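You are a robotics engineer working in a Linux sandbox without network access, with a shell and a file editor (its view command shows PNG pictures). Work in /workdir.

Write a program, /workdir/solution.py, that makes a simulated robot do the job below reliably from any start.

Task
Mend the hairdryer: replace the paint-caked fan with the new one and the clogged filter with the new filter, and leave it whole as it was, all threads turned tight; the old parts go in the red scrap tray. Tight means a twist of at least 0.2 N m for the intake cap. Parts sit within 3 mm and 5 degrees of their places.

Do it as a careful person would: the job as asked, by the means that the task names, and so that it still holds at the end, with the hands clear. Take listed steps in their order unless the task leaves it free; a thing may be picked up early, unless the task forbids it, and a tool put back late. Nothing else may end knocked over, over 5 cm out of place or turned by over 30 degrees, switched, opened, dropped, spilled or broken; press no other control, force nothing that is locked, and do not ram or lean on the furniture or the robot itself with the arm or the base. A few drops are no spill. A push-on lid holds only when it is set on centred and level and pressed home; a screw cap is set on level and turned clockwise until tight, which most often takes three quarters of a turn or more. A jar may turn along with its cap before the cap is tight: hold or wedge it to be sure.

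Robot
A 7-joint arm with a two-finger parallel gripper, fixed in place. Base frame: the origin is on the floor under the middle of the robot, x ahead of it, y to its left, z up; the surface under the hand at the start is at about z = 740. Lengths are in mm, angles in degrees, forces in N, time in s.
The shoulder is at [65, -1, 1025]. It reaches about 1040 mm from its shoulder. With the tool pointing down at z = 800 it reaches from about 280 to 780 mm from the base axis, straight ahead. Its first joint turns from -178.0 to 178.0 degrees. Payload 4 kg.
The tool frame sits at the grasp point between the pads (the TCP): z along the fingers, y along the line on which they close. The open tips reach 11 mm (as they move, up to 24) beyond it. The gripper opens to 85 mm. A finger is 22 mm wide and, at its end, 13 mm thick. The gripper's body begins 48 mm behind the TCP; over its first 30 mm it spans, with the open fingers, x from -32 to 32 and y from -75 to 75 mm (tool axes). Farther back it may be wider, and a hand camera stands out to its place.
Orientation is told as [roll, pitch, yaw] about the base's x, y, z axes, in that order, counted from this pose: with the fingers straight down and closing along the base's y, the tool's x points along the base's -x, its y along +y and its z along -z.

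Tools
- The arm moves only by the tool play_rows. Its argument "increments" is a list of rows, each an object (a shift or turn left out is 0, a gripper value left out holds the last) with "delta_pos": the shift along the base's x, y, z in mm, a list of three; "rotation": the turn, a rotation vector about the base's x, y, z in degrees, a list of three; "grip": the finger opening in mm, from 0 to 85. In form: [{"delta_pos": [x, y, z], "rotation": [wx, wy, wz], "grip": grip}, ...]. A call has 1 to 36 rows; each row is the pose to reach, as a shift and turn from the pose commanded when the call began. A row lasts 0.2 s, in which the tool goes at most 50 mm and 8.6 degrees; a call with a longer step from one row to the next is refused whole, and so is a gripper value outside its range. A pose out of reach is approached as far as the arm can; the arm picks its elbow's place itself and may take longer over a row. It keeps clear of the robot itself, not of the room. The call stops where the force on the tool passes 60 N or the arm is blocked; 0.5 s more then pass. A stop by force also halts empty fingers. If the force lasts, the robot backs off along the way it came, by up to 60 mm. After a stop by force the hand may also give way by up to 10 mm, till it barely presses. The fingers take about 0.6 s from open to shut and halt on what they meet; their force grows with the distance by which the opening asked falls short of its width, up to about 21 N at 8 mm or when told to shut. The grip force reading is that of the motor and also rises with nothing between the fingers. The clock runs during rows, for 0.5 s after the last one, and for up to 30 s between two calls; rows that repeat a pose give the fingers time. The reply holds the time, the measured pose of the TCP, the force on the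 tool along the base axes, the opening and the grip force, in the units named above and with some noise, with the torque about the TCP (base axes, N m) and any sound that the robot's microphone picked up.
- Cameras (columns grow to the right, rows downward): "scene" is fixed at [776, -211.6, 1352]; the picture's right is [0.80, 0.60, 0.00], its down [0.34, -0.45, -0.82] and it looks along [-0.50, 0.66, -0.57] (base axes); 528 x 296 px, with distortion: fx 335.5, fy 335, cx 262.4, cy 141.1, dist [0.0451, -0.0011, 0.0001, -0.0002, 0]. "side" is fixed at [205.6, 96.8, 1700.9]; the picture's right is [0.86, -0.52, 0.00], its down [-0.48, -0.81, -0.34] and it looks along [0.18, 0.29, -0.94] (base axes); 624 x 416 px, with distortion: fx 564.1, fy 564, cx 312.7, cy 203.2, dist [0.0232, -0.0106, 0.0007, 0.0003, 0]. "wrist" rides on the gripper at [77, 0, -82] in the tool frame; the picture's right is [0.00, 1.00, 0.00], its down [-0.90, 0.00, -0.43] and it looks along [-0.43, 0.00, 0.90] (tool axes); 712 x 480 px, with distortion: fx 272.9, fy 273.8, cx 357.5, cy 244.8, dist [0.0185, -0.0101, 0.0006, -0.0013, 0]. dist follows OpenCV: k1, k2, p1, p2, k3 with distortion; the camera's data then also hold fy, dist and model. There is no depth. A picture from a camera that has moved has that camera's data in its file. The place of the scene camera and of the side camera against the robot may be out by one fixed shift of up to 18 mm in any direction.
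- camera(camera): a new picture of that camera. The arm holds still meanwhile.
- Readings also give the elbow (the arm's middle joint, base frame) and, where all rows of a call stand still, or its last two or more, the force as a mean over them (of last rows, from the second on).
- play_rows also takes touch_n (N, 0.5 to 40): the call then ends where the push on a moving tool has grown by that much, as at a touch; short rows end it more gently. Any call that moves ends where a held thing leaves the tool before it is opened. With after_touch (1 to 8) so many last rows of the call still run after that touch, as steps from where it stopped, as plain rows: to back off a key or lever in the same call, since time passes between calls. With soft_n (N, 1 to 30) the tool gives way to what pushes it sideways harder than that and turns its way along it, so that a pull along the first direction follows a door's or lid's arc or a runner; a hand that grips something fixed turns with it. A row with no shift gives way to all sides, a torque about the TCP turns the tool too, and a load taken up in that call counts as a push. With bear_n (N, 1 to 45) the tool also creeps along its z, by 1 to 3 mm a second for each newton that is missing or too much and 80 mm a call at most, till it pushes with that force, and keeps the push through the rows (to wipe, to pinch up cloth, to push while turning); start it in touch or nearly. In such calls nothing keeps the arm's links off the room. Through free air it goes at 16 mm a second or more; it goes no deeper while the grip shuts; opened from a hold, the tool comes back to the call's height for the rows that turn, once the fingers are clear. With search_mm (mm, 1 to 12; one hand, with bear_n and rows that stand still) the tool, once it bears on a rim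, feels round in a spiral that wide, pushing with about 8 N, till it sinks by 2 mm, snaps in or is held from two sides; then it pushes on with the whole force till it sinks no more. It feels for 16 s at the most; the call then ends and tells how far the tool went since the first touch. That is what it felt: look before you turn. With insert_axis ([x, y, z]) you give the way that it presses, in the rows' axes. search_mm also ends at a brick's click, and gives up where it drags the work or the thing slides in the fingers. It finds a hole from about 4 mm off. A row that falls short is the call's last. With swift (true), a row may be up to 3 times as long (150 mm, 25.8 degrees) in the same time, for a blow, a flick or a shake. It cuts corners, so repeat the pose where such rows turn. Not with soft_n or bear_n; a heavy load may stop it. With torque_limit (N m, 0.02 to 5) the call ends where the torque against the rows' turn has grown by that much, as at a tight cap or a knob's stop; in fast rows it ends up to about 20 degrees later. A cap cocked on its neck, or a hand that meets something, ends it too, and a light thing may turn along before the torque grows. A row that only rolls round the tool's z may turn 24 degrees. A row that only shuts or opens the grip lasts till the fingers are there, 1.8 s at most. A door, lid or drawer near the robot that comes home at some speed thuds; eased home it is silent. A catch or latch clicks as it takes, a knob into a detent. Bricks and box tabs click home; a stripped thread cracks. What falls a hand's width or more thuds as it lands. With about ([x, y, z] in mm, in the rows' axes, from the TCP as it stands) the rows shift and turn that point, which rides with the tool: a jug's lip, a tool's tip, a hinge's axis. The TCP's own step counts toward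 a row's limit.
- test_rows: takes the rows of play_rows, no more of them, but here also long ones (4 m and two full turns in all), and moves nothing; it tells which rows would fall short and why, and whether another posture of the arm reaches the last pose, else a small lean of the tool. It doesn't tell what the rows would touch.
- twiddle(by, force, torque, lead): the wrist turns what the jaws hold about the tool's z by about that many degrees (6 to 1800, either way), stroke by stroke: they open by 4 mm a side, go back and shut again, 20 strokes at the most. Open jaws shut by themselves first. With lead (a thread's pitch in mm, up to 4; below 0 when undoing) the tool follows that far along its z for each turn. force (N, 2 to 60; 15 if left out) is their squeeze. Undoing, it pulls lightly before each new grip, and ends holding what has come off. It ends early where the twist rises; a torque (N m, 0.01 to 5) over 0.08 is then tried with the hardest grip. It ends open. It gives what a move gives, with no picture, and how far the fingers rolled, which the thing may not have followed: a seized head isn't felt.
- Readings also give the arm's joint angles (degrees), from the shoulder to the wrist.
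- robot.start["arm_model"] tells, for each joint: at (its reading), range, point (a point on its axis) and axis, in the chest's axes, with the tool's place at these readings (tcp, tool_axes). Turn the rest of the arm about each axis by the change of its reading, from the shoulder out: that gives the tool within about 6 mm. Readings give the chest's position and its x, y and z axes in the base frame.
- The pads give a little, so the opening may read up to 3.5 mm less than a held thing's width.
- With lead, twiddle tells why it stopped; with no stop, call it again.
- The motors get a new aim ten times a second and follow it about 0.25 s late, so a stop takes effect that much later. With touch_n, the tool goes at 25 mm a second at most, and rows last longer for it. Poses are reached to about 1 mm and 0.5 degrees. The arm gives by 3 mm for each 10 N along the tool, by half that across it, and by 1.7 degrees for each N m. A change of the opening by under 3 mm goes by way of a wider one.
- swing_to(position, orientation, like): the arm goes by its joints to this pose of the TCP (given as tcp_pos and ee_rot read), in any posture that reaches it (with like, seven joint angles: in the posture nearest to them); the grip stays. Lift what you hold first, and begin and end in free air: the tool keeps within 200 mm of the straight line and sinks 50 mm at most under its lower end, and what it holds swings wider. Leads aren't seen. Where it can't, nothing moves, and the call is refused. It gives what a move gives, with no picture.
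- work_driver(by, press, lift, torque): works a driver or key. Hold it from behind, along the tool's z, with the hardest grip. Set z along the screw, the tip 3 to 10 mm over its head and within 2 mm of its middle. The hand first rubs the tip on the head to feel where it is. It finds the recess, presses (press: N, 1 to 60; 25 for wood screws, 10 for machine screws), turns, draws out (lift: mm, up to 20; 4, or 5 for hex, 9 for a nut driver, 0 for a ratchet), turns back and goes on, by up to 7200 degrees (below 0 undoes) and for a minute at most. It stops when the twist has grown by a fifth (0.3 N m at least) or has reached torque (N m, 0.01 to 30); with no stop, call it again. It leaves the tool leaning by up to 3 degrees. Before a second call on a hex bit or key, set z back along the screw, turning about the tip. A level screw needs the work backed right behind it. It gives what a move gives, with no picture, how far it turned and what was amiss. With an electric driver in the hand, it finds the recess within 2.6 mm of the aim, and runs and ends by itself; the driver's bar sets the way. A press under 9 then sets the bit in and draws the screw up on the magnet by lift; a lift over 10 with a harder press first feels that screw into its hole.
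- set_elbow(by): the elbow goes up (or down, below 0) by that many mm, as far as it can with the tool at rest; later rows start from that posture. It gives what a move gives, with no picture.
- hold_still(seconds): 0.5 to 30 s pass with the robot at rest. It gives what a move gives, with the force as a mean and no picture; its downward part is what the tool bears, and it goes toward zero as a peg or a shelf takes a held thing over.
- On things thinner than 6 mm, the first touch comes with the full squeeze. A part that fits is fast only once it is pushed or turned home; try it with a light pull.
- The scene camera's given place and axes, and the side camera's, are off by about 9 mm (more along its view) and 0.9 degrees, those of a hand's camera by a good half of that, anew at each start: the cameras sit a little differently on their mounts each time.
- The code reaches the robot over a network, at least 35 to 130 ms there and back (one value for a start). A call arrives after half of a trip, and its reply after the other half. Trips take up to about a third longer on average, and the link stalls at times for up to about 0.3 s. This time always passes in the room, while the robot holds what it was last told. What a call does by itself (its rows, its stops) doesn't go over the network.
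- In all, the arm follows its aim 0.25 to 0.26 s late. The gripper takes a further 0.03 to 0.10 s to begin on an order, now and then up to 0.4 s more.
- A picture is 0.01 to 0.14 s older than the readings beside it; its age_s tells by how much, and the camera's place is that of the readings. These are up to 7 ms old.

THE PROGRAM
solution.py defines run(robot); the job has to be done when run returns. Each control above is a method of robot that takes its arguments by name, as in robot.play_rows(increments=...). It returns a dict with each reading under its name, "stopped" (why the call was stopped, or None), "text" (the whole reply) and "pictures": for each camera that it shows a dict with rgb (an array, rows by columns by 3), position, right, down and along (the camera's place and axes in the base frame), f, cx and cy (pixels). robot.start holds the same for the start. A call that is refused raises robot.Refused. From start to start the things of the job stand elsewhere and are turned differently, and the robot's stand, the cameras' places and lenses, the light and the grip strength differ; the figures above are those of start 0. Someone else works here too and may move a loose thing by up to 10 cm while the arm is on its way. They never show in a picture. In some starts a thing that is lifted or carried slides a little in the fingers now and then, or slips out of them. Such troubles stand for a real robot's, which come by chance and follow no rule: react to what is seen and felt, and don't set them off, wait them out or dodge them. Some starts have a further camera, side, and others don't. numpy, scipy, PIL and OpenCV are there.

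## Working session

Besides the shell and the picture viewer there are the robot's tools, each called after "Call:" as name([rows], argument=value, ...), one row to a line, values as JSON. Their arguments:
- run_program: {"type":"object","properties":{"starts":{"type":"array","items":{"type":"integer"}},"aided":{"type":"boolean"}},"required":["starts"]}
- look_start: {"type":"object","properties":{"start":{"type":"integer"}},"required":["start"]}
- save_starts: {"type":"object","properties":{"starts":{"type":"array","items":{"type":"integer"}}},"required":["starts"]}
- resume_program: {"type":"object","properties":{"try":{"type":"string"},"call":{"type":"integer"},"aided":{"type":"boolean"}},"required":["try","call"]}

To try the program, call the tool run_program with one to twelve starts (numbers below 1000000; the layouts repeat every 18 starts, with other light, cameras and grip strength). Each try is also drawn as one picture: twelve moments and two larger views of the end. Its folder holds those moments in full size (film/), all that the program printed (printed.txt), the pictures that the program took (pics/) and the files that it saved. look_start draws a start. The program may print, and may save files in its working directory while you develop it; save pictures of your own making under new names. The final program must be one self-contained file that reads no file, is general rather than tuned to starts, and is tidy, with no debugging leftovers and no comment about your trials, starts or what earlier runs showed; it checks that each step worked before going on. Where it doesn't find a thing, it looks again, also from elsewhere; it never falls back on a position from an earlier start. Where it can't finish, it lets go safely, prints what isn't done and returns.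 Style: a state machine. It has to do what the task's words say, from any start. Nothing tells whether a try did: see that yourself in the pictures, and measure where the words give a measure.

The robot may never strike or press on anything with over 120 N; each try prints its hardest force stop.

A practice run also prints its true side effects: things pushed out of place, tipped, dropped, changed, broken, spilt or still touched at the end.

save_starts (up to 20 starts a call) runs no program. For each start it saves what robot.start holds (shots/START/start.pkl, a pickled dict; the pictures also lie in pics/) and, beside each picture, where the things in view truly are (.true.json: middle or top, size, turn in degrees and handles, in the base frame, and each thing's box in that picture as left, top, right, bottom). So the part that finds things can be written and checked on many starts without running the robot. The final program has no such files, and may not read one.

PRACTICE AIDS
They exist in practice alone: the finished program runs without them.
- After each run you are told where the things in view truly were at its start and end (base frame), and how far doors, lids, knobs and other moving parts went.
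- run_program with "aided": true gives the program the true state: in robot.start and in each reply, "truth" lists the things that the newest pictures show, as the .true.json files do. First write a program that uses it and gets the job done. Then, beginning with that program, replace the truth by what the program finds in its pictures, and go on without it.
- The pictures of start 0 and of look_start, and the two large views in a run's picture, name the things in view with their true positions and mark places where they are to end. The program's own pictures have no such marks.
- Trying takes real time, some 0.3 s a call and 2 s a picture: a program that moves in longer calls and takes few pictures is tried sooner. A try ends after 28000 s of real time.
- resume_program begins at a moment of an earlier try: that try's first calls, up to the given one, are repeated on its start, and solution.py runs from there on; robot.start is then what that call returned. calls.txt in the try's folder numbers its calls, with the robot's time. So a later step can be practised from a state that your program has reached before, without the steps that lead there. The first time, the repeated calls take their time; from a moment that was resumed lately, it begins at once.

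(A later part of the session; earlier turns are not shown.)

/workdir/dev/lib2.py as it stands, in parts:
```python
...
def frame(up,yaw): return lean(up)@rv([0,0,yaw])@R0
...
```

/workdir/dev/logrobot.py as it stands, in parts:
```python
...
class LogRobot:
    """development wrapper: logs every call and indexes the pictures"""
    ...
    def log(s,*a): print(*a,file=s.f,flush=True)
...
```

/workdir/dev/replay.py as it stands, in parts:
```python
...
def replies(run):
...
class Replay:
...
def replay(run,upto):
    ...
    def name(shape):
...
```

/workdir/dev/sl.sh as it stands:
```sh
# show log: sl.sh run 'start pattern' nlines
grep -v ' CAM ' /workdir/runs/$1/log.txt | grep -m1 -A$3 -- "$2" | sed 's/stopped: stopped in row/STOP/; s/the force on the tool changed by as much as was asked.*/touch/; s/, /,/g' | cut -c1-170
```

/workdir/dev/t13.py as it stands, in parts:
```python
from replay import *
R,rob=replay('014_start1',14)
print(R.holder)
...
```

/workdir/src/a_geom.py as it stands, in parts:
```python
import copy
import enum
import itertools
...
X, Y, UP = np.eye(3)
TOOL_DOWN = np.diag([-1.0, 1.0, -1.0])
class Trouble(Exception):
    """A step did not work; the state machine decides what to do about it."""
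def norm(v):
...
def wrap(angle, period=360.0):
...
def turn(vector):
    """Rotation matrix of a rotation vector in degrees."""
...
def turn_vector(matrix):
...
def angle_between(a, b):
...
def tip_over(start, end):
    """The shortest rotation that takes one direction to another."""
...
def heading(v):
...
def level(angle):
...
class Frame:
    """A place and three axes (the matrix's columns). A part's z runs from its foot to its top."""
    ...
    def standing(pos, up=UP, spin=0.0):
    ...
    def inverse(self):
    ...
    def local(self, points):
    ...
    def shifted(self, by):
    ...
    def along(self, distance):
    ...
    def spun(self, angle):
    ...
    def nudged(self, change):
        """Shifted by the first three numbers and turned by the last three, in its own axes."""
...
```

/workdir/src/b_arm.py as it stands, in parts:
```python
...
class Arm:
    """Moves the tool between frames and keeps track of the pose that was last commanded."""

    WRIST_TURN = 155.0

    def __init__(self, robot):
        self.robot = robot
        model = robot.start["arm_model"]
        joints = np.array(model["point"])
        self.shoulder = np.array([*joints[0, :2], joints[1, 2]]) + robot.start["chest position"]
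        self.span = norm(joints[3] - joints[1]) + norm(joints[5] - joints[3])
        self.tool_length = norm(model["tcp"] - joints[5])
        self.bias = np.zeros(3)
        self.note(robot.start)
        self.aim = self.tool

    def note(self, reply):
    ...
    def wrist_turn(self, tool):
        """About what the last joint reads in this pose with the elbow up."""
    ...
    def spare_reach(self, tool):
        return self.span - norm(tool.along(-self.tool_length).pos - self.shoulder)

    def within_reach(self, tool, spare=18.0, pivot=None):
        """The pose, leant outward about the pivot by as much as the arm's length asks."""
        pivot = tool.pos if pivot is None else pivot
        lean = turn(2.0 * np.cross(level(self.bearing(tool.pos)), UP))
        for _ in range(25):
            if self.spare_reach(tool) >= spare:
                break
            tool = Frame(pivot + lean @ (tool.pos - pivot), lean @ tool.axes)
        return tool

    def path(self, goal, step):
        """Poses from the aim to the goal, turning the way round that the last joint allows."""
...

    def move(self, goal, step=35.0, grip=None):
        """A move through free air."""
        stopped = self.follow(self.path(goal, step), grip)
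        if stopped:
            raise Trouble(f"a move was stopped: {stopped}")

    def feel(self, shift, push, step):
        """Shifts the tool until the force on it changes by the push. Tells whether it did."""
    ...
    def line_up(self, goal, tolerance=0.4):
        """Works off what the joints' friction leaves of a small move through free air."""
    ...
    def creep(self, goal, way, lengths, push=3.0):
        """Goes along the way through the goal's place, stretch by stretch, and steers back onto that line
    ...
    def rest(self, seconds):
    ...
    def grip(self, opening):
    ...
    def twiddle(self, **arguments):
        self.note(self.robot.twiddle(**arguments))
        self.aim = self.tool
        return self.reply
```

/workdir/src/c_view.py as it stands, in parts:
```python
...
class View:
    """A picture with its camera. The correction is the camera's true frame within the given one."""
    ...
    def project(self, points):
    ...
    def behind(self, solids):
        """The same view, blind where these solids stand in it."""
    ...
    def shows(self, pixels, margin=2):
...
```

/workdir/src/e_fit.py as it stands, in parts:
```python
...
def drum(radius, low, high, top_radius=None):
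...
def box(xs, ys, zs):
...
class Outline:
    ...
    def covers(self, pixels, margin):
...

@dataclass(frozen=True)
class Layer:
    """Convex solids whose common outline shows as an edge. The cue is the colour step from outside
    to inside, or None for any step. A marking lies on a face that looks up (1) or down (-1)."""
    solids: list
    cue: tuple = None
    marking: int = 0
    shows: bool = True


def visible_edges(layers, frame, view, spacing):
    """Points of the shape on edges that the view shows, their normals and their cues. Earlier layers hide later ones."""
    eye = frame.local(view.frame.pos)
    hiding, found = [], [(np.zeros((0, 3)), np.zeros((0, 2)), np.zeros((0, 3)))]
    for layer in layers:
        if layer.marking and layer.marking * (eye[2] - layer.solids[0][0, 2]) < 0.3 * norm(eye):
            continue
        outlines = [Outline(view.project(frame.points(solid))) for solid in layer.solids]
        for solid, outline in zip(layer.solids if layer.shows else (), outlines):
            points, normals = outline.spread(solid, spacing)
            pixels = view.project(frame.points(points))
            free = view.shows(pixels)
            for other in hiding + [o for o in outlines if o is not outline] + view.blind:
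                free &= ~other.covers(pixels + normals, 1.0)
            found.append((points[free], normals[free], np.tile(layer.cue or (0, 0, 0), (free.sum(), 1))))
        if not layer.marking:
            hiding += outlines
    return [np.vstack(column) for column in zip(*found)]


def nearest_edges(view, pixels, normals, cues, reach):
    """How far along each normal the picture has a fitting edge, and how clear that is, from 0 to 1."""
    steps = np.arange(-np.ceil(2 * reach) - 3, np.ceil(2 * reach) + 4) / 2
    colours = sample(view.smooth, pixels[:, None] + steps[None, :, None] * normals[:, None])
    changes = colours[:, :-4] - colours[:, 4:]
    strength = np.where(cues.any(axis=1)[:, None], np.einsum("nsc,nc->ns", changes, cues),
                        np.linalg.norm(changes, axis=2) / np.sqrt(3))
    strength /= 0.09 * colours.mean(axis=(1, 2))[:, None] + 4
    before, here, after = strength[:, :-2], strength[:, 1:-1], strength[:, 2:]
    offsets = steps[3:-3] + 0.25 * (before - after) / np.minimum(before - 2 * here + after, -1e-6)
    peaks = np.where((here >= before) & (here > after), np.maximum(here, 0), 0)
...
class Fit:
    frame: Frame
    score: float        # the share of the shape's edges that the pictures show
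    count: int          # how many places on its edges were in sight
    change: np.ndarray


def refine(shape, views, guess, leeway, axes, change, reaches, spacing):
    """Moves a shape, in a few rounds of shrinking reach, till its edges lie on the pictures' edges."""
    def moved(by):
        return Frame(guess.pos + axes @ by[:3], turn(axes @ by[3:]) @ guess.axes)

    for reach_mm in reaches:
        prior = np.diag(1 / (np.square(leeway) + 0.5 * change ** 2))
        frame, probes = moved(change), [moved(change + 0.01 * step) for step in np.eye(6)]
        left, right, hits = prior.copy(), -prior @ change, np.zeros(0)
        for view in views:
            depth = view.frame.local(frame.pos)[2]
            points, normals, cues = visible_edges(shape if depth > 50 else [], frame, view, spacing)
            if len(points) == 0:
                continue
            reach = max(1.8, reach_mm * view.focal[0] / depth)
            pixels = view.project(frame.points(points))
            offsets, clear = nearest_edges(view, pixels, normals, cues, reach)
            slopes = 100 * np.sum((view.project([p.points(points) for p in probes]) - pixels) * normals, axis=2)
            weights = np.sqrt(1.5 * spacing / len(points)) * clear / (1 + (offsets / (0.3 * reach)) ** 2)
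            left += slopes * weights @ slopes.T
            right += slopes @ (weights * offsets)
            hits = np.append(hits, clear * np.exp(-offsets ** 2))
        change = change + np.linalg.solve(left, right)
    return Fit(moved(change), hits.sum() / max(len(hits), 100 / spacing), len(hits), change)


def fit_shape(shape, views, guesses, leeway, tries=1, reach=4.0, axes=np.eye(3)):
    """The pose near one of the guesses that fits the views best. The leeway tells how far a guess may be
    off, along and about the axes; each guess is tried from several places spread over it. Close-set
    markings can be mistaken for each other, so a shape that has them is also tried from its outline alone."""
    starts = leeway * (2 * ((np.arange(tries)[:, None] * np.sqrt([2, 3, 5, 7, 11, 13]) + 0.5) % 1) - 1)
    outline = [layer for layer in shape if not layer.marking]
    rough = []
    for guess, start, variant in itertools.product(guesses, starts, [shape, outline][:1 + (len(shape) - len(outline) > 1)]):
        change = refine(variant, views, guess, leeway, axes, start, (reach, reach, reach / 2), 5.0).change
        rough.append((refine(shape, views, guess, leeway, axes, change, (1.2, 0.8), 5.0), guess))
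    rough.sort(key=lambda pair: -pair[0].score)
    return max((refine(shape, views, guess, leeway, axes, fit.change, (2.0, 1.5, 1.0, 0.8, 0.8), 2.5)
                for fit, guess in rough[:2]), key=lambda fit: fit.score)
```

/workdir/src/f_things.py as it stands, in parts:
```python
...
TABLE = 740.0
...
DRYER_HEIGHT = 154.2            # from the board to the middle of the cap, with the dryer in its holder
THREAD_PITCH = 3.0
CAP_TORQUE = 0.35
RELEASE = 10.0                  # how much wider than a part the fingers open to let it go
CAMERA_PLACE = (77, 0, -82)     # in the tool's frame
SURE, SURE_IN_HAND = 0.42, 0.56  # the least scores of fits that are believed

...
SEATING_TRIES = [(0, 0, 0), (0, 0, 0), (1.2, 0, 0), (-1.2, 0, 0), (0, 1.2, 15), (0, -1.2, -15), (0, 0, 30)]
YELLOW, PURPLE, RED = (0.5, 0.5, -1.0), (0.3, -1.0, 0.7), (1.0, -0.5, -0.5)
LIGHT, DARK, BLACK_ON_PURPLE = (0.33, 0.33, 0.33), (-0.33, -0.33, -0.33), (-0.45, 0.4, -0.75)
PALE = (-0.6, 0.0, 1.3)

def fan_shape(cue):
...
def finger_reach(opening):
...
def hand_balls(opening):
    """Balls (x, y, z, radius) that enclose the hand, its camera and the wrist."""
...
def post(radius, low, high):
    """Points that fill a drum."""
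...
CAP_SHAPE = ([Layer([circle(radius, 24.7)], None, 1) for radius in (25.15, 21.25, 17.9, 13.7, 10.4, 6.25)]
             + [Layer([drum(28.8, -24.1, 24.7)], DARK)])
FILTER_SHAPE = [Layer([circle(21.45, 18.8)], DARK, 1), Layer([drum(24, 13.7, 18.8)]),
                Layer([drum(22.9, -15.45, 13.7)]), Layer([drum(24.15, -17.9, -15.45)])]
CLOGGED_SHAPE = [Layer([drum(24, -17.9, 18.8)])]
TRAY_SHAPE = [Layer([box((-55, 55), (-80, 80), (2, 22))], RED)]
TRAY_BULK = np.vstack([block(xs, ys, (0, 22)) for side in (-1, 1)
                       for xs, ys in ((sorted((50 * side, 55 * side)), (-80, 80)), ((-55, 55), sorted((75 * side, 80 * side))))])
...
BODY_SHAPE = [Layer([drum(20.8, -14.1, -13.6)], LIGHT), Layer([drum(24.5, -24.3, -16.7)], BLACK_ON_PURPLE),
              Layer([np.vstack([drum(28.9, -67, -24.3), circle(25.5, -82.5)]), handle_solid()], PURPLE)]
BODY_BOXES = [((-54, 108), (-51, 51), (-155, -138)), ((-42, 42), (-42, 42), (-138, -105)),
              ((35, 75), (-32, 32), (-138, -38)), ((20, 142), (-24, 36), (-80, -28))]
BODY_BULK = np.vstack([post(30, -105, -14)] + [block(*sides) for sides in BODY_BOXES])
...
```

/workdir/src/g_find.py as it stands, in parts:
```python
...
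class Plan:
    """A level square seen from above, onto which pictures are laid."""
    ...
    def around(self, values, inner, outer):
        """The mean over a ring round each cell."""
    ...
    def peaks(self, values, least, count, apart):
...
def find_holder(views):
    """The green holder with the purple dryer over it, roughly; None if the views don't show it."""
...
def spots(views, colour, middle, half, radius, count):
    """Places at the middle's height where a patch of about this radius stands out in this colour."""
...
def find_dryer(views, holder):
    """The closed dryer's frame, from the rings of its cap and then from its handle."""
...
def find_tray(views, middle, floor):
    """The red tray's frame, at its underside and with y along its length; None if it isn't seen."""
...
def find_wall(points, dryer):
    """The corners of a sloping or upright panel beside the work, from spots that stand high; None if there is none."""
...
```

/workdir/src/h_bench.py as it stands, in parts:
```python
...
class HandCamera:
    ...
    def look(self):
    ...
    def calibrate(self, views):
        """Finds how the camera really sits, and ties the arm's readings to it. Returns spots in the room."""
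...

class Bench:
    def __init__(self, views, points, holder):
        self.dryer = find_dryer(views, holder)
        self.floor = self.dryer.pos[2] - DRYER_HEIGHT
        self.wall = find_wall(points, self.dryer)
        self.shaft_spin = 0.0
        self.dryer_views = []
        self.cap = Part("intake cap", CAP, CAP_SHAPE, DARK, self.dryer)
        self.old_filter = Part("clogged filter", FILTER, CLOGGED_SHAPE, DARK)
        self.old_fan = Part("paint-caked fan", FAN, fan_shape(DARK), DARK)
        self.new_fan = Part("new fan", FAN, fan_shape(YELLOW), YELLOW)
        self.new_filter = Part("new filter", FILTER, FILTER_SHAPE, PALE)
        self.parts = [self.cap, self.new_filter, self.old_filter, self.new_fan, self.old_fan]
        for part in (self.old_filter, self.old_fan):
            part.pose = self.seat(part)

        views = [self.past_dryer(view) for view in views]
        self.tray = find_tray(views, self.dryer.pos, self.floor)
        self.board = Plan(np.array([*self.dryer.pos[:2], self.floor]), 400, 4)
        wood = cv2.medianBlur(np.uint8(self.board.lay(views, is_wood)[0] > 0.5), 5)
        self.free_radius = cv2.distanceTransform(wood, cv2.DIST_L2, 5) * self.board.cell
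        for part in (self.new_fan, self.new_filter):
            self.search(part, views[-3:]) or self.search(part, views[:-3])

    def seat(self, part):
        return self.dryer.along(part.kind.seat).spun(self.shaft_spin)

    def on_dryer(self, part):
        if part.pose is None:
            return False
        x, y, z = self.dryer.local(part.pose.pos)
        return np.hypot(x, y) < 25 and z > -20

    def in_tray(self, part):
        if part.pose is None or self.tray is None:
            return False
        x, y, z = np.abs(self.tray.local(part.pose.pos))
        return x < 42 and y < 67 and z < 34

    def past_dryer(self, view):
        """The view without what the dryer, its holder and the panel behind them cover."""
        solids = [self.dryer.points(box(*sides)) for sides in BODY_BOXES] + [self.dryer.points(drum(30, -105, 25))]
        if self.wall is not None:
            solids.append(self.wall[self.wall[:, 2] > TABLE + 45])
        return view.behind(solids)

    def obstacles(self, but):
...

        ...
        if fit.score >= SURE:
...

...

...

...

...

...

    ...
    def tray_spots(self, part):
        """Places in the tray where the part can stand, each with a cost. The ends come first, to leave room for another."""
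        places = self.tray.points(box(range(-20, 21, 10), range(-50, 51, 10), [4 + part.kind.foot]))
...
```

```bash
cd /workdir && grep -h 'twid' runs/01[45]*/log.txt | sed 's/.*by.: \(-*[0-9]*\).*F=\(\[[^]]*\]\).*rolled: \([-0-9.]*\).*strokes: \([0-9]*\).*stopped: \(.\{20\}\).*/\1 \2 \3 \4 \5/' | paste - - | head -20; grep 'follow_dryer' runs/015_start17/log.txt | awk '{print $7,$8,$9,$NF}' | uniq | tr '\n' ';' | cut -c1-1500; echo; cd dev; cat > t16.py <<'E'
from replay import *
def spots2(views, colour, middle, half, radius, count):
    plan = Plan(middle, half, 2.5)
    values, seen = plan.lay(views, lambda rgb: np.log(rgb) @ np.float32(colour))
    weights = seen / len(views)
    def mean(r):
        share = plan.around(weights, 0, r); return plan.around(values * weights, 0, r) / np.maximum(share, 1e-3), share
    inner, share = mean(0.8*radius); near, ns = mean(0.4*radius)
    near=np.where(ns>0.1,near,np.nan)
    ring=np.array([np.roll(near,np.round(level(a)[:2]*1.75*radius/plan.cell).astype(int),(0,1)) for a in range(0,360,45)])
    c=np.sort(np.nan_to_num(inner-ring,nan=9),axis=0)
    contrast=(c[1]+c[2])/2*(c[4]<9)
    return plan.peaks(contrast * np.sqrt(np.maximum(share, 0)), 0.02, count, 1.5 * radius)
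import collections; T=collections.defaultdict(list)
for run in sorted(glob.glob('/workdir/runs/01[45]_*')):
    run=os.path.basename(run)
    if run=='014_start1': continue
    R,rob=replay(run,12); b=R.bench; vs=[b.past_dryer(v) for v in R.views]
    for p in (b.new_fan,b.new_filter):
        t=np.array(rob.truth[p.name]['centre']); mid=np.array([*b.dryer.pos[:2],b.floor+p.kind.foot])
        for nm,subs in (('3',[vs[-3:]]),('1',[[v] for v in vs])):
          for sub in subs:
            if not any(v.shows(v.project(t[None]),25)[0] and not any(o.covers(v.project(t[None]),15)[0] for o in v.blind) for v in sub): continue
            for f in (spots,spots2):
                S=f(sub,p.colour,mid,480,p.kind.radius,12); d=[norm((s-t)[:2]) for s in S]
                T[p.name,nm,f.__name__].append(int(np.argmin(d)) if d and min(d)<14 else 99)
for k,v in sorted(T.items()): print(k,sorted(collections.Counter(v).items()))
E
OMP_NUM_THREADS=1 python t16.py
```

```text
-1000 [-0.2, -0.1, -0.1] -570.0 5 it has come off its 	900 [-0.27, -0.19, 0.17] 525.0 5 the twist at the wri
-1000 [-0.4, -0.1, -0.8] -601.0 5 it has come off its 	900 [-0.73, -0.31, 0.02] 771.0 7 the twist at the wri
-1000 [-0.6, 0.0, -0.7] -610.0 5 it has come off its 	-1000 [-0.6, -0.1, -1.1] -630.0 5 it has come off its 
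900 [-0.2, 0.16, 0.13] 531.0 5 the twist at the wri	-1000 [0.4, 0.1, 0.8] -621.0 5 it has come off its 
900 [-0.17, 0.06, 0.06] 517.0 5 the twist at the wri	-1000 [-0.2, -0.4, 0.7] -620.0 5 it has come off its 
900 [-0.27, -0.11, 0.02] 533.0 6 the twist at the wri	-1000 [-0.4, -0.3, -0.4] -620.0 5 it has come off its 
900 [-0.18, -0.13, 0.0] 516.0 5 the twist at the wri	-1000 [-0.3, -0.5, 0.4] -581.0 5 it has come off its 
900 [-0.11, -0.28, 0.0] 570.0 6 the twist at the wri	-1000 [-0.8, 0.4, 0.1] -570.0 5 it has come off its 
900 [-0.55, 0.04, 0.13] 552.0 5 the twist at the wri	-1000 [0.0, -0.5, -0.7] -591.0 5 it has come off its 
900 [-0.12, 0.05, -0.01] 512.0 5 the twist at the wri	-1000 [0.1, 0.2, -0.1] -620.0 5 it has come off its 
900 [0.04, 0.4, 0.11] 512.0 5 the twist at the wri	-1000 [-0.3, -0.5, -0.3] -591.0 5 it has come off its 
900 [-0.33, -0.18, 0.11] 535.0 6 the twist at the wri	-1000 [0.8, -1.0, -0.7] -581.0 5 it has come off its 
-1000 [0.1, 0.2, -0.3] -591.0 5 it has come off its 	900 [-0.59, -0.46, 0.36] 523.0 6 the twist at the wri
-1000 [-0.4, 0.4, 0.5] -610.0 5 it has come off its 	900 [-0.17, -0.01, 0.05] 686.0 6 the twist at the wri
-1000 [-0.1, 0.2, -1.0] -630.0 5 it has come off its 	900 [-0.2, -0.05, -0.02] 519.0 5 the twist at the wri
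-1000 [-0.3, 0.7, -0.3] -610.0 5 it has come off its 	900 [-0.51, -0.16, 0.21] 634.0 6 the twist at the wri
-1000 [0.6, -0.2, -0.6] -601.0 5 it has come off its 	900 [0.02, -0.06, 0.26] 536.0 5 the twist at the wri
[343. 524.5 901.2] ];[342.4 523.5 901.1] 0.9];[342.4 523.4 901.1] 0.1];[342.1 523.4 901.1] 0.1];[342.1 523.4 901.1] 0.];[342.5 523.3 901.2] -0.1];[342.5 523.3 901.2] -0.];[342.6 523.1 901.2] 0.1];[342.6 523.1 901.2] -0.1];[343.2 523.6 901.2] -0.9];[343.2 523.6 901.2] -0.];[343.5 523.4 901.2] 0.2];[343.4 523.5 901.3] ];[343.3 523.3 901.2] 0.3];[343.4 523.4 901.3] -0.1];[343.7 523.5 901.2] ];[343.3 523. 901.2] 0.1];[343.5 523.4 901. -0.1];[343.6 523. 901. 0.2];[343.5 523.3 900.9] ];[343.5 522.7 900.9] -2.3];[343.5 522.7 900.9] -0.1];

('new fan', '1', 'spots') [(0, 74)]
('new fan', '1', 'spots2') [(0, 74)]
('new fan', '3', 'spots') [(0, 17)]
('new fan', '3', 'spots2') [(0, 17)]
('new filter', '1', 'spots') [(0, 48), (1, 16), (2, 7), (3, 2), (5, 2), (6, 1), (7, 1), (99, 1)]
('new filter', '1', 'spots2') [(0, 56), (1, 9), (2, 4), (3, 2), (4, 1), (5, 1), (6, 1), (7, 1), (99, 3)]
('new filter', '3', 'spots') [(0, 16), (4, 1)]
('new filter', '3', 'spots2') [(0, 14), (1, 1), (3, 1), (5, 1)]
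```

```bash
cd /workdir && grep -h 'twid' runs/015_start17/log.txt | tail -1 | cut -c150-; python - <<'E'
import sys; sys.path.insert(0,'dev')
from replay import *
import collections
L=replies('015_start17'); print(L[0][2]['arm_model']['range']); print([r['text'] for n,k,r in L if n=='twiddle'][1][-420:])
H=collections.defaultdict(list)
for f in glob.glob('runs/01[345]*/log.txt'):
    for l in open(f):
        if l.startswith('=='): st=' '.join(l.split()[1:4])
        if 'height' in l: H[st].append(float(l.split()[1]))
for k,v in H.items(): print(k,sorted(v))
E
sh dev/sl.sh 015_start12 '== FIT_IN new fan' 75 | grep -v 'follow_dryer\|play \[1\]' | cut -c1-140 | head -42
```

```text
4=63.9 j7=-36.4 fingers rolled: 523.0 | strokes: 6 | stopped: the twist at the wrist rose to the torque asked for
[[-175.0, 175.0], [-126.0, 126.0], [-175.0, 175.0], [2.0, 145.0], [-175.0, 175.0], [-117.0, 117.0], [-175.0, 175.0]]
, -154.9]
force: [0.1, -0.4, 0.4]
mean force: [-0.59, -0.46, 0.36]
wrist_torque: [-0.02, 0.01, -0.02]
gripper_width: 71.2
finger_force: 0.0
joint angles: [59.4, 45.6, -2.8, 63.9, 0.6, 70.6, -36.4]
elbow: [215.9, 255.9, 1316.9]
chest position: [-0.0, 0.0, 1024.9]
chest axes: [[1.0, 0.0, 0.0], [0.0, 1.0, 0.0], [0.0, 0.0, 1.0]]
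fingers rolled: 523.0
strokes: 6
stopped: the twist at the wrist rose to the torque asked for
LOCATE intake cap [-0.0, 0.0, -0.0, 0.0, 0.0, -0.0, 0.0, 0.0, -0.0, 0.0, -0.0, 0.0, -0.0, -0.0, -0.0, -0.0, -0.0, 0.0, -0.0]
LIFT intake cap [9.8, 9.9, 9.9, 9.9, 9.9, 9.9, 10.1, 10.1, 10.2, 10.4, 10.5, 10.5, 10.5, 10.6, 10.7, 10.8, 11.2, 11.3, 11.6]
LOCATE clogged filter [-0.0, 0.0, -0.0, -0.0, -0.0, 0.0, 0.0, -0.0, -0.0, 0.0, 0.0, 0.0, -0.0, 0.0, 0.0, 0.0, -0.0, -0.0, -0.0]
LIFT clogged filter [-0.8, -0.7, -0.7, -0.7, -0.7, -0.7, -0.7, -0.7, -0.5, -0.5, -0.4, -0.4, -0.3, -0.3, -0.3, -0.2, -0.2, -0.1, 0.0]
LOCATE paint-caked fan [-0.0, -0.0, -0.0, -0.0, 0.0, -0.0, 0.0, -0.0, -0.0, 0.0, 0.0, 0.0, 0.0, -0.0, -0.0, -0.0, -0.0, -0.0, -0.0]
LIFT paint-caked fan [-0.7, -0.7, -0.6, -0.5, -0.5, -0.4, -0.4, -0.3, -0.1, -0.1, -0.0, -0.0, -0.0, 0.0, 0.1, 0.1, 0.1, 0.2, 0.3]
FIT_IN new fan [-0.4, -0.3, -0.3, -0.2, -0.1, -0.1, -0.0, 0.0, -0.0, 0.2, 0.2, 0.3, 0.4, 0.4, 0.4, 0.6, 0.8, 0.9, 9.2, 9.2]
VERIFY new fan [-0.8, -0.5, -0.4, -0.4, -0.3, -0.3, -0.1, -0.1, 0.0, 0.1, 0.1, 0.3, 0.3, 0.4, 0.5, 0.8, 1.3, 1.7]
FIT_IN new filter [-1.2, -1.1, -1.0, -0.8, -0.8, -0.8, -0.7, -0.6, -0.6, -0.6, -0.6, -0.6, -0.5, -0.4, -0.2, -0.1, 0.0, 1.3]
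VERIFY new filter [-1.0, -0.9, -0.8, -0.8, -0.7, -0.7, -0.6, -0.5, -0.5, -0.5, -0.4, -0.3, -0.3, -0.2, -0.2, -0.1, 0.0, 0.1]
FIT_IN intake cap [4.1, 4.2, 4.3, 4.3, 4.4, 4.4, 4.4, 4.6, 4.8, 4.8, 4.8, 5.1, 6.4, 6.7, 6.8, 6.9, 7.9, 44.6, 44.6, 44.7, 44.7]
VERIFY intake cap [-0.5, -0.5, -0.4, -0.4, -0.3, -0.1, -0.1, -0.1, -0.1, -0.0, 0.0, 0.0, -0.0, 0.1, 0.1, 0.2, 0.5]
== FIT_IN new fan call 86 cpu 32
87 play [7] t=204.8 p=[342.0,651.2,967.1] r=[0.9,7.5,-112.1] F=[-0.2,-0.8,-0.5] w=13.5 j4=27.9 j7=1.2 
88 play [6] t=206.7 p=[451.4,486.1,987.4] r=[-1.9,0.1,-118.0] F=[0.5,-0.1,1.1] w=13.5 j4=44.1 j7=12.2 
    fit look_with_part new fan v1 0.90 58 [452.5 486.6 962.6] tilt 1.7 ch [ 0.1 -0.  -0.1  0.  -0.  -0.6] TRUE [451.0,487.0,964.0] 2
90 play [6] t=209.3 p=[451.9,485.7,944.5] r=[-1.9,0.4,-119.5] F=[0.3,-0.5,-0.2] w=13.5 j4=51.2 j7=11.1 
    fit look_with_part new fan v1 0.87 58 [453.7 487.  919.7] tilt 1.7 ch [ 0.2  0.  -0.4  0.   0.   0.1] TRUE [452.0,487.0,921.0] 2
97 play {'n': 2,'touch_n': 3.0} t=215.2 p=[451.3,486.7,941.9] r=[-1.9,0.4,-119.5] F=[0.3,-0.4,-0.7] w=13.5 j4=51.5 j7=11.0 
98 play {'n': 3,'touch_n': 3.0} t=216.4 p=[452.8,486.7,937.1] r=[-1.7,0.3,-119.5] F=[-0.4,-1.3,0.7] w=13.5 j4=51.6 j7=11.0 
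99 play {'n': 6,'touch_n': 3.0} t=217.7 p=[452.7,486.9,936.1] r=[-1.6,0.3,-119.5] F=[-2.8,1.2,0.5] w=13.5 j4=51.7 j7=11.0 stopped in row 4: 
    fit look_with_part new fan v1 0.87 58 [454.  487.8 911.8] tilt 1.5 ch [ 0.1 -0.   0.  -0.  -0.   0.2] TRUE [452.0,487.0,913.0] 2
    height 9.2 off [0.  0.9]
    height 9.2 off [0.  0.9]
101 play [3] t=219.4 p=[453.5,486.2,945.7] r=[-1.4,0.4,-119.5] F=[-0.5,0.3,0.0] w=13.5 j4=50.7 j7=10.9 
    fit look_with_part new fan v1 0.88 58 [455.1 487.  921.2] tilt 1.3 ch [-0.1  0.1 -0.1 -0.  -0.1 -0.2] TRUE [453.0,487.0,922.0] 2
    fit look_with_part new fan v1 0.90 58 [454.3 486.3 928.1] tilt 1.8 ch [-0.1 -0.1  0.1  0.   0.1 -0.2] TRUE [453.0,486.0,929.0] 2
109 play [2] t=226.3 p=[452.5,486.9,944.0] r=[-2.0,0.3,-120.0] F=[-0.8,-0.9,0.2] w=13.5 j4=50.7 j7=10.6 
    fit look_with_part new fan v1 0.88 58 [453.7 487.7 920. ] tilt 1.8 ch [ 0.2 -0.  -0.2 -0.   0.   0.4] TRUE [452.0,487.0,921.0] 2
119 play {'n': 2,'touch_n': 3.0} t=234.8 p=[452.3,487.8,940.5] r=[-1.9,-0.3,-119.5] F=[-0.5,0.8,-0.2] w=13.5 j4=49.8 j7=10.9 
120 play {'n': 3,'touch_n': 3.0} t=236.1 p=[453.3,487.2,937.7] r=[-1.9,-0.2,-119.5] F=[0.9,-1.1,0.6] w=13.5 j4=50.3 j7=11.0 
121 play {'n': 6,'touch_n': 3.0} t=237.9 p=[452.2,487.5,927.2] r=[-2.1,-0.2,-119.4] F=[-0.7,1.2,1.3] w=13.5 j4=51.7 j7=11.0 
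122 play {'n': 3,'touch_n': 3.0} t=239.2 p=[452.2,487.5,927.2] r=[-2.0,-0.3,-119.5] F=[-0.9,0.9,0.8] w=13.5 j4=51.6 j7=10.9 stopped in row 3
    fit look_with_part new fan v1 0.86 58 [453.3 488.1 902.8] tilt 1.7 ch [ 0.1  0.1  0.2 -0.1 -0.1 -0.3] TRUE [451.0,488.0,904.0] 2
    height 0.2 off [-0.3 -0.1]
125 play [4] t=242.0 p=[453.0,486.1,973.6] r=[-2.0,-0.2,-119.5] F=[-0.1,0.3,0.1] w=24.4 j4=45.6 j7=10.8 
== VERIFY new fan call 125 cpu 36
    fit find_on_dryer new fan v1 0.91 89 [453.1 488.  902.1] tilt 1.9 ch [ 0.1 -0.1 -0.4 -0.1  0.  -0.1] TRUE [451.0,488.0,904.0] 2
    height -0.4 off [0.2 0. ]
== NEXT_STEP new fan call 126 cpu 37
== LOCATE new filter call 126 cpu 37
127 play [6] t=244.8 p=[395.6,584.5,968.3] r=[0.4,1.2,-74.8] F=[0.4,-0.3,0.1] w=69.9 j4=27.6 j7=43.8 
    fit follow new filter v1 0.56 117 [396.4 582.9 764.5] tilt 10.9 ch [  0.3  -2.6   0.  -10.2  -3.3  -0. ] TRUE [395.0,585.0,764.0] 0
== GRASP new filter call 128 cpu 37
130 play [5] t=247.8 p=[395.1,583.7,824.1] r=[0.0,-3.0,-75.0] F=[1.2,-0.2,0.5] w=69.9 j4=39.2 j7=41.6 
    fit follow new filter v1 0.71 261 [396.4 584.9 763.9] tilt 1.0 ch [-0.   2.  -0.6  9.6  2.3 -0. ] TRUE [395.0,585.0,764.0] 0
    fit follow new filter v2 0.62 415 [396.2 585.2 764.3] tilt 0.6 ch [-0.2  0.4  0.4  0.3  0.3 -0. ] TRUE [395.0,585.0,764.0] 0
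133 play {'n': 8,'touch_n': 5} t=251.8 p=[394.2,585.2,774.7] r=[0.0,-0.6,-75.0] F=[-0.4,-0.6,-0.3] w=69.9 j4=45.4 j7=41.8 
    fit follow new filter v1 0.70 303 [396.3 585.6 764.1] tilt 0.2 ch [ 0.1  0.4 -0.2  0.6 -0.2 -0. ] TRUE [395.0,585.0,764.0] 0
== LIFT new filter call 139 cpu 39
```

```bash
cd /workdir && cp -r src /tmp/src_v1 && python - <<'E'
def sub(path,pairs):
    s=open(path).read()
    for a,b in pairs:
        assert s.count(a)==1,(path,a,s.count(a))
        s=s.replace(a,b)
    open(path,'w').write(s)
sub('src/a_geom.py',[("import copy\n","import collections\nimport contextlib\nimport copy\n")])
sub('src/b_arm.py',[
("    WRIST_TURN = 155.0\n","    WRIST_TURN, WRIST_BEND = 155.0, 112.0\n"),
("        self.span = norm(joints[3] - joints[1]) + norm(joints[5] - joints[3])\n","        self.upper_arm, self.forearm = norm(joints[3] - joints[1]), norm(joints[5] - joints[3])\n"),
('''        return self.span - norm(tool.along(-self.tool_length).pos - self.shoulder)
''','''        return self.upper_arm + self.forearm - norm(tool.along(-self.tool_length).pos - self.shoulder)

    def wrist_bend(self, tool):
        """The angle between the forearm and the tool in this pose with the elbow up."""
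        line = tool.along(-self.tool_length).pos - self.shoulder
        cosine = (norm(line) ** 2 + self.forearm ** 2 - self.upper_arm ** 2) / (2 * norm(line) * self.forearm)
        dip = np.degrees(np.arccos(np.clip(cosine, -1, 1)))
        return angle_between(turn(level(heading(line) + 90) * dip) @ line, tool.z)
'''),
('''    def within_reach(self, tool, spare=18.0, pivot=None):''','''    def within_reach(self, tool, pivot=None):'''),
("self.spare_reach(tool) >= spare:","self.spare_reach(tool) >= 18:"),
('''    def move(self, goal, step=35.0, grip=None):
        """A move through free air."""
        stopped = self.follow(self.path(goal, step), grip)
        if stopped:
            raise Trouble(f"a move was stopped: {stopped}")
''','''    def move(self, goal, step=35.0, grip=None, **options):
        """A move through free air."""
        stopped = self.follow(self.path(goal, step), grip, **options)
        if stopped:
            raise Trouble(f"a move was stopped: {stopped}")
        if norm(self.tool.pos - goal.pos) > 10 or angle_between(self.tool.z, goal.z) > 6:
            raise Trouble("a move fell short")
'''),
])
sub('src/e_fit.py',[
("def fit_shape(shape, views, guesses, leeway, tries=1, reach=4.0, axes=np.eye(3)):","def fit_shape(shape, views, guesses, leeway, tries=1, reach=4.0, axes=None):"),
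('''    off, along and about the axes; each guess is tried from several places spread over it. Close-set
    markings can be mistaken for each other, so a shape that has them is also tried from its outline alone."""''',
'''    off, along and about the axes (its own, if none are given); each guess is tried from several places spread
    over it. Close-set markings can be mistaken for each other, so a shape with them is also tried from its outline."""'''),
('''edges lie on the pictures' edges."""
''','''edges lie on the pictures' edges."""
    axes = guess.axes if axes is None else axes

'''),
('''    change: np.ndarray
''','''    change: np.ndarray

    @property
    def evidence(self):
        """For choosing between poses that show different amounts of edge."""
        return self.count * (self.score - 0.35)
'''),
])
s=open('src/f_things.py').read()
s=s[:s.index('@dataclass(frozen=True)\nclass Kind')]+'''@dataclass(frozen=True)
class Kind:
    """What the parts of one sort share. Heights count along the part's axis from its frame."""
    radius: float
    foot: float
    top: float
    width: float        # where the fingers close on it when it stands
    hold: float         # height of that place
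    depth: float        # how far beyond the TCP that place lies
    girth: float        # where the fingers close on it when it has fallen over
    waist: float        # height of that place
    lying: float        # its tilt when it lies on its side
    seat: float         # height of its frame in the dryer's when it is fitted
    slack: float        # how far over its seat it may seem to be when it is fitted
    entry: float        # how far over its seat it first can meet the dryer
    thread: float = 0   # how far over its seat its thread may hold it up
    spin_step: int = 15

    @property
    def spin_leeway(self):
        return 30 if self is FAN else 0.01


CAP = Kind(radius=29, foot=24.3, top=24.7, width=58, hold=4, depth=0, girth=58, waist=0, lying=90,
           seat=0, slack=1.6, entry=47, thread=8)
FILTER = Kind(radius=24, foot=18.5, top=18.8, width=48, hold=5, depth=6, girth=47, waist=0, lying=90,
              seat=2.4, slack=1.7, entry=17)
FAN = Kind(radius=20, foot=12, top=13, width=14, hold=7.5, depth=17.5, girth=38, waist=-6.8, lying=127,
           seat=2.3, slack=2.6, entry=13, spin_step=60)     # its shaft has six sides


@dataclass(eq=False)
class Part:
    name: str
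    kind: Kind
    shape: list
    colour: tuple           # how it stands out from the bench, as weights of the logarithms of red, green and blue
    scrap: bool = False
    pose: Frame = None      # where it was last seen; None while it is held or lost
    fitted: bool = False

    @property
    def solids(self):
        return [solid for layer in self.shape if not layer.marking for solid in layer.solids]

    @property
    def bulk(self):
        return self.pose.points(post(self.kind.radius, -self.kind.foot, self.kind.top))

    def lowest(self, pose):
        return pose.points(np.vstack(self.solids))[:, 2].min()

    def stances(self, place):
        """The ways in which it can rest on a surface at this place; the first is upright."""
        turns = [np.eye(3), turn(180 * Y)] + [turn(UP * way) @ turn(Y * self.kind.lying) for way in range(0, 360, 36)]
        return [Frame(place - UP * self.lowest(Frame(np.zeros(3), axes)), axes) for axes in turns]


def fallen(pose):
    return angle_between(pose.z, UP) > 35


def raised(shape, height):
    return [Layer([solid + UP * height for solid in layer.solids], layer.cue, layer.marking) for layer in shape]


'''
s=s.replace("CAP_TORQUE = 0.35","CAP_TORQUE = 0.32")
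s=s.replace("CAMERA_PLACE =","MOST_LEAN = 48.0                # of the tool, from pointing straight down\nCAMERA_PLACE =")
open('src/f_things.py','w').write(s)

s=open('src/h_bench.py').read()
s=s[:s.index('class Bench:')]+'''class Bench:
    def __init__(self, views, points, holder):
        self.dryer = find_dryer(views, holder)
        self.floor = self.dryer.pos[2] - DRYER_HEIGHT
        self.wall = find_wall(points, self.dryer)
        self.shaft_spin = 0.0
        self.dryer_views = []
        self.cap = Part("intake cap", CAP, CAP_SHAPE, DARK)
        self.new_filter = Part("new filter", FILTER, FILTER_SHAPE, PALE)
        self.old_filter = Part("clogged filter", FILTER, CLOGGED_SHAPE, COOL, scrap=True)
        self.new_fan = Part("new fan", FAN, fan_shape(YELLOW), YELLOW)
        self.old_fan = Part("paint-caked fan", FAN, fan_shape(DARK), DARK, scrap=True)
        self.parts = [self.cap, self.new_filter, self.old_filter, self.new_fan, self.old_fan]   # outermost first
        for part in (self.cap, self.old_filter, self.old_fan):
            part.pose = self.seat(part)

        past = [self.past_dryer(view) for view in views]
        self.tray = find_tray(past, self.dryer.pos, self.floor)
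        if self.tray is None:
            raise Trouble("the scrap tray was not found")
        self.board = Plan(np.array([*self.dryer.pos[:2], self.floor]), 400, 4)
        wood = cv2.medianBlur(np.uint8(self.board.lay(past, is_wood)[0] > 0.5), 5)
        self.free_radius = cv2.distanceTransform(wood, cv2.DIST_L2, 5) * self.board.cell
        for part in (self.new_fan, self.new_filter):
            if not self.find_standing(part, views[-3:]):
                self.find_standing(part, views[:-3])

    # -- where things are

    def seat(self, part):
        return self.dryer.along(part.kind.seat).spun(self.shaft_spin)

    def height_over_seat(self, part, pose):
        return self.seat(part).local(pose.pos)[2]

    def on_dryer(self, part):
        if part.pose is None:
            return False
        x, y, z = self.dryer.local(part.pose.pos)
        return np.hypot(x, y) < 25 and z > -20

    def outermost(self):
        return next(filter(self.on_dryer, self.parts), None)

    def seated(self, part):
        if part.pose is None:
            return False
        x, y, z = self.seat(part).local(part.pose.pos)
        return np.hypot(x, y) < 2.5 and abs(z) < part.kind.slack and angle_between(part.pose.z, self.dryer.z) < 4

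    def in_tray(self, part):
        if part.pose is None:
            return False
        x, y, z = np.abs(self.tray.local(part.pose.pos))
        return x < 42 and y < 67 and z < 34

    def done(self, part):
        return self.in_tray(part) if part.scrap else part.fitted

    def taken(self, place, but):
        """Tells whether another part is known to be at this place."""
        return any(part is not but and part.pose is not None and norm(part.pose.pos - place) < part.kind.radius
                   for part in self.parts)

    def obstacles(self, but):
        points = [self.dryer.points(BODY_BULK), self.tray.points(TRAY_BULK)]
        points += [part.bulk for part in self.parts if part is not but and part.pose is not None]
        points += [] if self.wall is None else [self.wall]
        return cKDTree(np.vstack(points))

    def free_spots(self, part):
        """Places on the board where the part can stand, each with a cost."""
        places, free = self.board.points[::4, ::4].reshape(-1, 3), self.free_radius[::4, ::4].ravel()
        places, free = places[free > part.kind.radius], free[free > part.kind.radius]
        gaps = self.obstacles(part).query(places + UP * part.kind.foot)[0] - part.kind.radius
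        costs = (0.6 * np.maximum(50 - gaps, 0) + 0.5 * np.maximum(part.kind.radius + 18 - free, 0)
                 + 0.03 * np.linalg.norm(places[:, :2], axis=1) + 0.02 * np.linalg.norm(places - self.dryer.pos, axis=1))
        return [(places[i], costs[i]) for i in np.argsort(costs) if gaps[i] > 8][:16]

    def tray_spots(self, part):
        """Places in the tray where the part can stand, each with a cost. The ends come first, to leave room for another."""
        places = self.tray.points(box(range(-20, 21, 10), range(-50, 51, 10), [4]))
        gaps = self.obstacles(part).query(places + UP * (part.kind.foot - 6))[0] - part.kind.radius
        costs = 0.5 * np.maximum(14 - gaps, 0) + 0.7 * np.maximum(30 - np.abs(self.tray.local(places)[:, 1]), 0)
        return [(places[i], costs[i]) for i in np.argsort(costs) if gaps[i] > 3][:20]

    # -- keeping that up to date from pictures; each method tells whether it saw its thing

    def past_dryer(self, view):
        """The view without what the dryer, its holder and the panel behind them cover."""
        solids = [self.dryer.points(box(*sides)) for sides in BODY_BOXES] + [self.dryer.points(drum(30, -105, 25))]
        if self.wall is not None:
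            solids.append(self.wall[self.wall[:, 2] > TABLE + 45])
        return view.behind(solids)

    def believe(self, part, fit, least=SURE):
        sure = fit is not None and fit.score >= least and not self.taken(fit.frame.pos, part)
        if sure:
            part.pose = fit.frame
        return sure

    def follow(self, part, views, leeway=(4, 4, 3, 8, 8)):
        """Fits a loose part near where it was."""
        views = [self.past_dryer(view) for view in views]
        return self.believe(part, fit_shape(part.shape, views, [part.pose], [*leeway, part.kind.spin_leeway], tries=6, reach=5))

    def likely_places(self, part, views):
        """Places on the bench where the views show a patch of the part's size and colour."""
        middle = np.array([*self.dryer.pos[:2], self.floor + part.kind.foot])
        found = spots([self.past_dryer(view) for view in views], part.colour, middle, 560, part.kind.radius, 8)
        return [spot - UP * part.kind.foot for spot in found if not self.taken(spot, part)]

    def find_standing(self, part, views):
        """Looks all over the bench for a loose part that stands upright."""
        past = [self.past_dryer(view) for view in views]
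        leeway = [6, 6, 1.5, 10, 10, part.kind.spin_leeway]
        fits = [fit_shape(part.shape, past, part.stances(place)[:1], leeway, tries=6, reach=6)
                for place in self.likely_places(part, views)]
        return self.believe(part, max(fits, key=lambda fit: fit.score, default=None), SURE_AT_FIRST_SIGHT)

    def best_stance(self, part, views, place, tries):
        """The best fit of a loose part at this place, however it lies."""
        views = [self.past_dryer(view) for view in views]
        fits = [fit_shape(part.shape, views, [stance], [5, 5, 5, 12, 12, part.kind.spin_leeway], tries, reach=7)
                for stance in part.stances(place)]
        return max(fits, key=lambda fit: fit.evidence)

    def find_on_dryer(self, part, views):
        """Fits a part on the dryer: on its seat, caught above it, or askew."""
        if any(other is not part and self.on_dryer(other) for other in self.parts[:self.parts.index(part)]):
            return False
        spin = part.kind.spin_leeway
        best = fit_shape(part.shape, views, [self.seat(part)], [1.5, 1.5, 3, 1.5, 1.5, spin], tries=8, reach=3)
        if best.score < 0.66:
            higher = [self.seat(part).along(height) for height in np.arange(5, part.kind.entry + 2, 6)]
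            fit = fit_shape(part.shape, views, higher, [5, 5, 3, 18, 18, spin], tries=10, reach=5)
            best = fit if fit.score > best.score + 0.08 else best
        if best.score >= SURE_AT_FIRST_SIGHT:
            part.pose = best.frame
        return best.score >= SURE_AT_FIRST_SIGHT

    def follow_tray(self, view):
        views = [self.past_dryer(view)]
        fit = fit_shape(TRAY_SHAPE, views, [self.tray], [5, 5, 0.3, 0.1, 0.1, 3], reach=6)
        found = fit.frame if fit.score > 0.4 and fit.count > 60 else find_tray(views, self.dryer.pos, self.floor)
        self.tray = found or self.tray
        return found is not None

    def dryer_shape(self):
        """The dryer as it is now, with its outermost part."""
        part = self.outermost()
        if part is None:
            return BODY_SHAPE
        if part in (self.cap, self.new_filter) and self.seated(part):
            return raised(part.shape, part.kind.seat) + BODY_SHAPE
        pose = self.dryer.inverse() @ part.pose
        return [Layer([pose.points(solid * 1.1) for solid in part.solids], shows=False)] + BODY_SHAPE

    def follow_dryer(self, view):
        """Measures the dryer anew, in this view and the last ones since it was touched."""
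        shape, close = self.dryer_shape(), [2, 2, 0.3, 0.3, 0.3, 1.5]
        fit = fit_shape(shape, [view], [self.dryer], close, tries=3, reach=3)
        for spread, tries in ((0, 12), (108, 1)):
            if fit.score < 0.5:
                steps = np.arange(-spread, spread + 1, 12)
                guesses = [self.dryer.shifted(shift) for shift in box(steps, steps, [0])]
                fit = fit_shape(shape, [view], guesses, [8, 8, 1, 1, 1, 10], tries, reach=8)
        if fit.score < 0.5 or fit.count < 80:
            return False
        if norm(fit.frame.pos - self.dryer.pos) > 2:
            self.dryer_views = []
        self.dryer_views = self.dryer_views[-2:] + [view]
        found = fit_shape(shape, self.dryer_views, [fit.frame], close, reach=1.5).frame
        for part in list(filter(self.on_dryer, self.parts)):
            part.pose = found @ self.dryer.inverse() @ part.pose
        self.dryer = found
        return True


# ---------------------------------------------------------------- choosing the hand's poses

@dataclass(frozen=True)
class Option:
    tool: Frame
    opening: float
    cost: float
    width: float = 0.0      # of what the fingers are to close on


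def rated(arm, bench, part, options):
    """Those options that the arm can reach with room round the hand, on the way down too, and their whole costs."""
    obstacles, now = bench.obstacles(part), arm.wrist_turn(arm.aim)
    for option in options:
        tool = option.tool
        spare, wrist = arm.spare_reach(tool.shifted(UP * 45)), arm.wrist_turn(tool)
        if (angle_between(tool.z, -UP) > MOST_LEAN + 3 or spare < 6 or abs(wrist) > arm.WRIST_TURN
                or arm.wrist_bend(tool) > arm.WRIST_BEND):
            continue
        balls = hand_balls(option.opening)
        centres = tool.points(balls[:, :3])
        way_down = centres + UP * np.arange(0, 121, 30)[:, None, None]
        gap = np.min(obstacles.query(way_down, distance_upper_bound=70)[0] - balls[:, 3])
        over_floor = np.min(centres[:, 2] - balls[:, 3]) - bench.floor
        if gap > 0 and over_floor > -7:
            yield option, (option.cost + 0.08 * max(20 - gap, 0) ** 2 + max(5 - over_floor, 0) + 0.5 * max(20 - spare, 0)
                           + 0.02 * abs(wrist - now) + 0.1 * max(abs(wrist) - 130, 0))


def close_looks(arm, place, side):
    """Poses whose camera looks down at the place slantwise, from about this side."""
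    for height, aside in itertools.product((120, 170, 230), (0, 25, -25)):
        axes = turn(UP * (side + aside)) @ TOOL_DOWN
        tool = Frame(place + UP * height + axes[:, 0] * (0.6 * (height - CAMERA_PLACE[2]) - CAMERA_PLACE[0]), axes)
        yield Option(arm.within_reach(tool.shifted(UP * 45), place).shifted(-UP * 45), 85, 0.1 * (height + abs(aside)))


def grasps(part, leans):
    """Ways to close the fingers across a standing part, with the tool leaning about the line on which they close."""
    kind = part.kind
    for spin, lean, (margin, cost) in itertools.product(range(0, 360, 15), leans, ((22, 0), (12, 5))):
        depth = kind.depth + 11 * np.sin(np.radians(abs(lean)))
        tool = Frame(part.pose.along(kind.hold).pos, part.pose.spun(spin).axes @ turn(Y * lean) @ TOOL_DOWN).along(-depth)
        looks_along_axis = angle_between(tool.points(CAMERA_PLACE) - part.pose.pos, part.pose.z) < 24
        yield Option(tool, kind.width + margin, cost + 0.5 * abs(lean) + 8 * looks_along_axis, kind.width)


def righting_grasps(part):
    """Ways to close the fingers across a fallen part, with the tool leaning as far as it can towards the part's top."""
    kind = part.kind
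    ways = range(0, 360, 15) if angle_between(part.pose.z, -UP) < 15 else [heading(part.pose.z)]
    for way, lean, flip, (margin, cost) in itertools.product(ways, np.linspace(MOST_LEAN, -MOST_LEAN / 2, 10), (0, 180),
                                                             ((22, 0), (12, 5))):
        axes = turn(UP * way) @ turn(Y * lean) @ turn(UP * flip) @ TOOL_DOWN
        tool = Frame(part.pose.along(kind.waist).pos, axes).along(9 - finger_reach(kind.girth))
        yield Option(tool, kind.girth + margin, cost + MOST_LEAN - lean + 0.05 * flip, kind.girth)


def slant(held):
    """How far a held part's axis is turned from the tool's, about the line on which the fingers close."""
    return float(np.degrees(np.arctan2(held.z[0], -held.z[2])))


def placings(part, held, opening, places):
    """Ways to set the held part down at one of the places: upright, or as nearly so as the tool's lean allows."""
    for lean in np.unique(np.clip(slant(held), [-MOST_LEAN, -25, 0], [MOST_LEAN, 25, 0])):
        tilt = slant(held) - lean
        as_if_upright = Frame(held.pos, turn(Y * tilt) @ held.axes).inverse()
        for (place, cost), spin in itertools.product(places, range(0, 360, 20)):
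            tool = Frame.standing(place, UP, spin) @ as_if_upright
            yield Option(tool.shifted(UP * (place[2] - part.lowest(tool @ held))), opening, cost + 2 * abs(tilt))


'''
s=s.replace('''np.unique(np.clip(slant(held), [-MOST_LEAN, -25, 0], [MOST_LEAN, 25, 0])):''','''{np.clip(slant(held), -most, most) for most in (MOST_LEAN, 35, 15)}:''')
open('src/h_bench.py','w').write(s)
sub('src/f_things.py',[("PALE = (-0.6, 0.0, 1.3)","PALE, COOL = (-0.6, 0.0, 1.3), (-1.0, 0.0, 0.6)"),
("SURE, SURE_IN_HAND = 0.42, 0.56  # the least scores of fits that are believed","SURE, SURE_AT_FIRST_SIGHT, SURE_IN_HAND = 0.42, 0.48, 0.54     # the least scores of fits that are believed")])
E
cat > src/i_job.py <<'E'
# ---------------------------------------------------------------- the state machine

State = enum.Enum("State", "FIND_BENCH SURVEY NEXT_STEP SEARCH LOCATE GRASP UNSCREW LIFT CARRY FIT_IN TIGHTEN "
                           "SET_DOWN VERIFY FINAL_CHECK RECOVER GIVE_UP REPORT DONE")
Place = enum.Enum("Place", "BOARD TRAY DRYER")

# Hand poses round the holder: to the right, away from the robot, height over the table, wrist turn, lean to the right.
SURVEY_POSES = [(35, -50, 320, 140, 0), (35, -50, 260, 100, 25), (35, -50, 260, 20, -25),
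                (-145, -40, 260, 0, 25), (-145, -40, 260, 80, -25), (-145, -40, 260, 140, 0)]
SEARCH_POSES = [(-130, -30, 300, 90, 0), (-130, -30, 300, -70, 0), (150, -30, 300, -70, 0), (150, -30, 300, 90, 0),
                (0, -110, 300, 0, 0), (0, 40, 300, 150, 0), (-320, -30, 340, 90, 0), (330, -30, 340, -70, 0)]

MOST_TROUBLES, MOST_STATES = 7, 120     # for each part


class Repair:
    """Each state is a method that does one step, checks it, and returns the next state."""

    def __init__(self, robot):
        self.robot = robot
        self.arm = Arm(robot)
        self.camera = HandCamera(robot, self.arm)
        self.errors = (Trouble, robot.Refused, ValueError, cv2.error)
        self.holder = self.bench = None
        self.part = self.place = None       # the step at hand: which part is to go where
        self.held = None                    # the part's frame in the tool's, while the fingers have it
        self.width = 0.0                    # the fingers' opening on it
        self.seating_tries = []
        self.view_from_above = None
        self.troubles, self.states = collections.Counter(), collections.Counter()
        self.given_up = []

    def run(self):
        state = State.FIND_BENCH
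        while state is not State.DONE:
            self.states[self.part] += 1
            spent = self.troubles[self.part] > MOST_TROUBLES or self.states[self.part] > MOST_STATES
            if spent and self.part not in self.given_up:
                state = State.GIVE_UP
            try:
                state = getattr(self, state.name.lower())()
            except self.errors as trouble:
                print(f"Trouble in {state.name}: {trouble}")
                self.troubles[self.part] += 1
                state = State.RECOVER

    # -- moving and looking

    def above(self, tool):
        """The pose at a height where the hand, and a part even if it has slid down in it, pass over the dryer."""
        cap = self.bench.dryer.pos[2] if self.bench else TABLE + 190
        height = cap + (68 if self.held is None else 98) + 0.6 * max(angle_between(tool.z, -UP) - 20, 0)
        return self.arm.within_reach(Frame(np.array([*tool.pos[:2], max(height, tool.pos[2])]), tool.axes))

    def rise(self):
        top = self.above(self.arm.aim)
        if top.pos[2] - self.arm.aim.pos[2] > 10:
            self.arm.move(top, step=25)

    def travel(self, tool, grip=None):
        self.rise()
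        goal = self.above(tool)
        if norm(goal.pos - self.arm.aim.pos) > 4 or norm(turn_vector(goal.axes @ self.arm.aim.axes.T)) > 4 or grip:
            self.arm.move(goal, grip=grip)

    def choose(self, options):
        """The best of the options, or None. The more troubles there were with this part, the more the choice varies."""
        troubles = self.troubles[self.part]
        chance = np.random.default_rng(troubles)
        found = list(rated(self.arm, self.bench, self.part, options))
        return min(found, key=lambda pair: pair[1] + 4 * troubles * chance.random())[0] if found else None

    def look_from(self, right, away, height, wrist, lean):
        """A picture from a pose round the holder; after troubles, from a little aside."""
        troubles, bearing = self.troubles[self.part], self.arm.bearing(self.holder)
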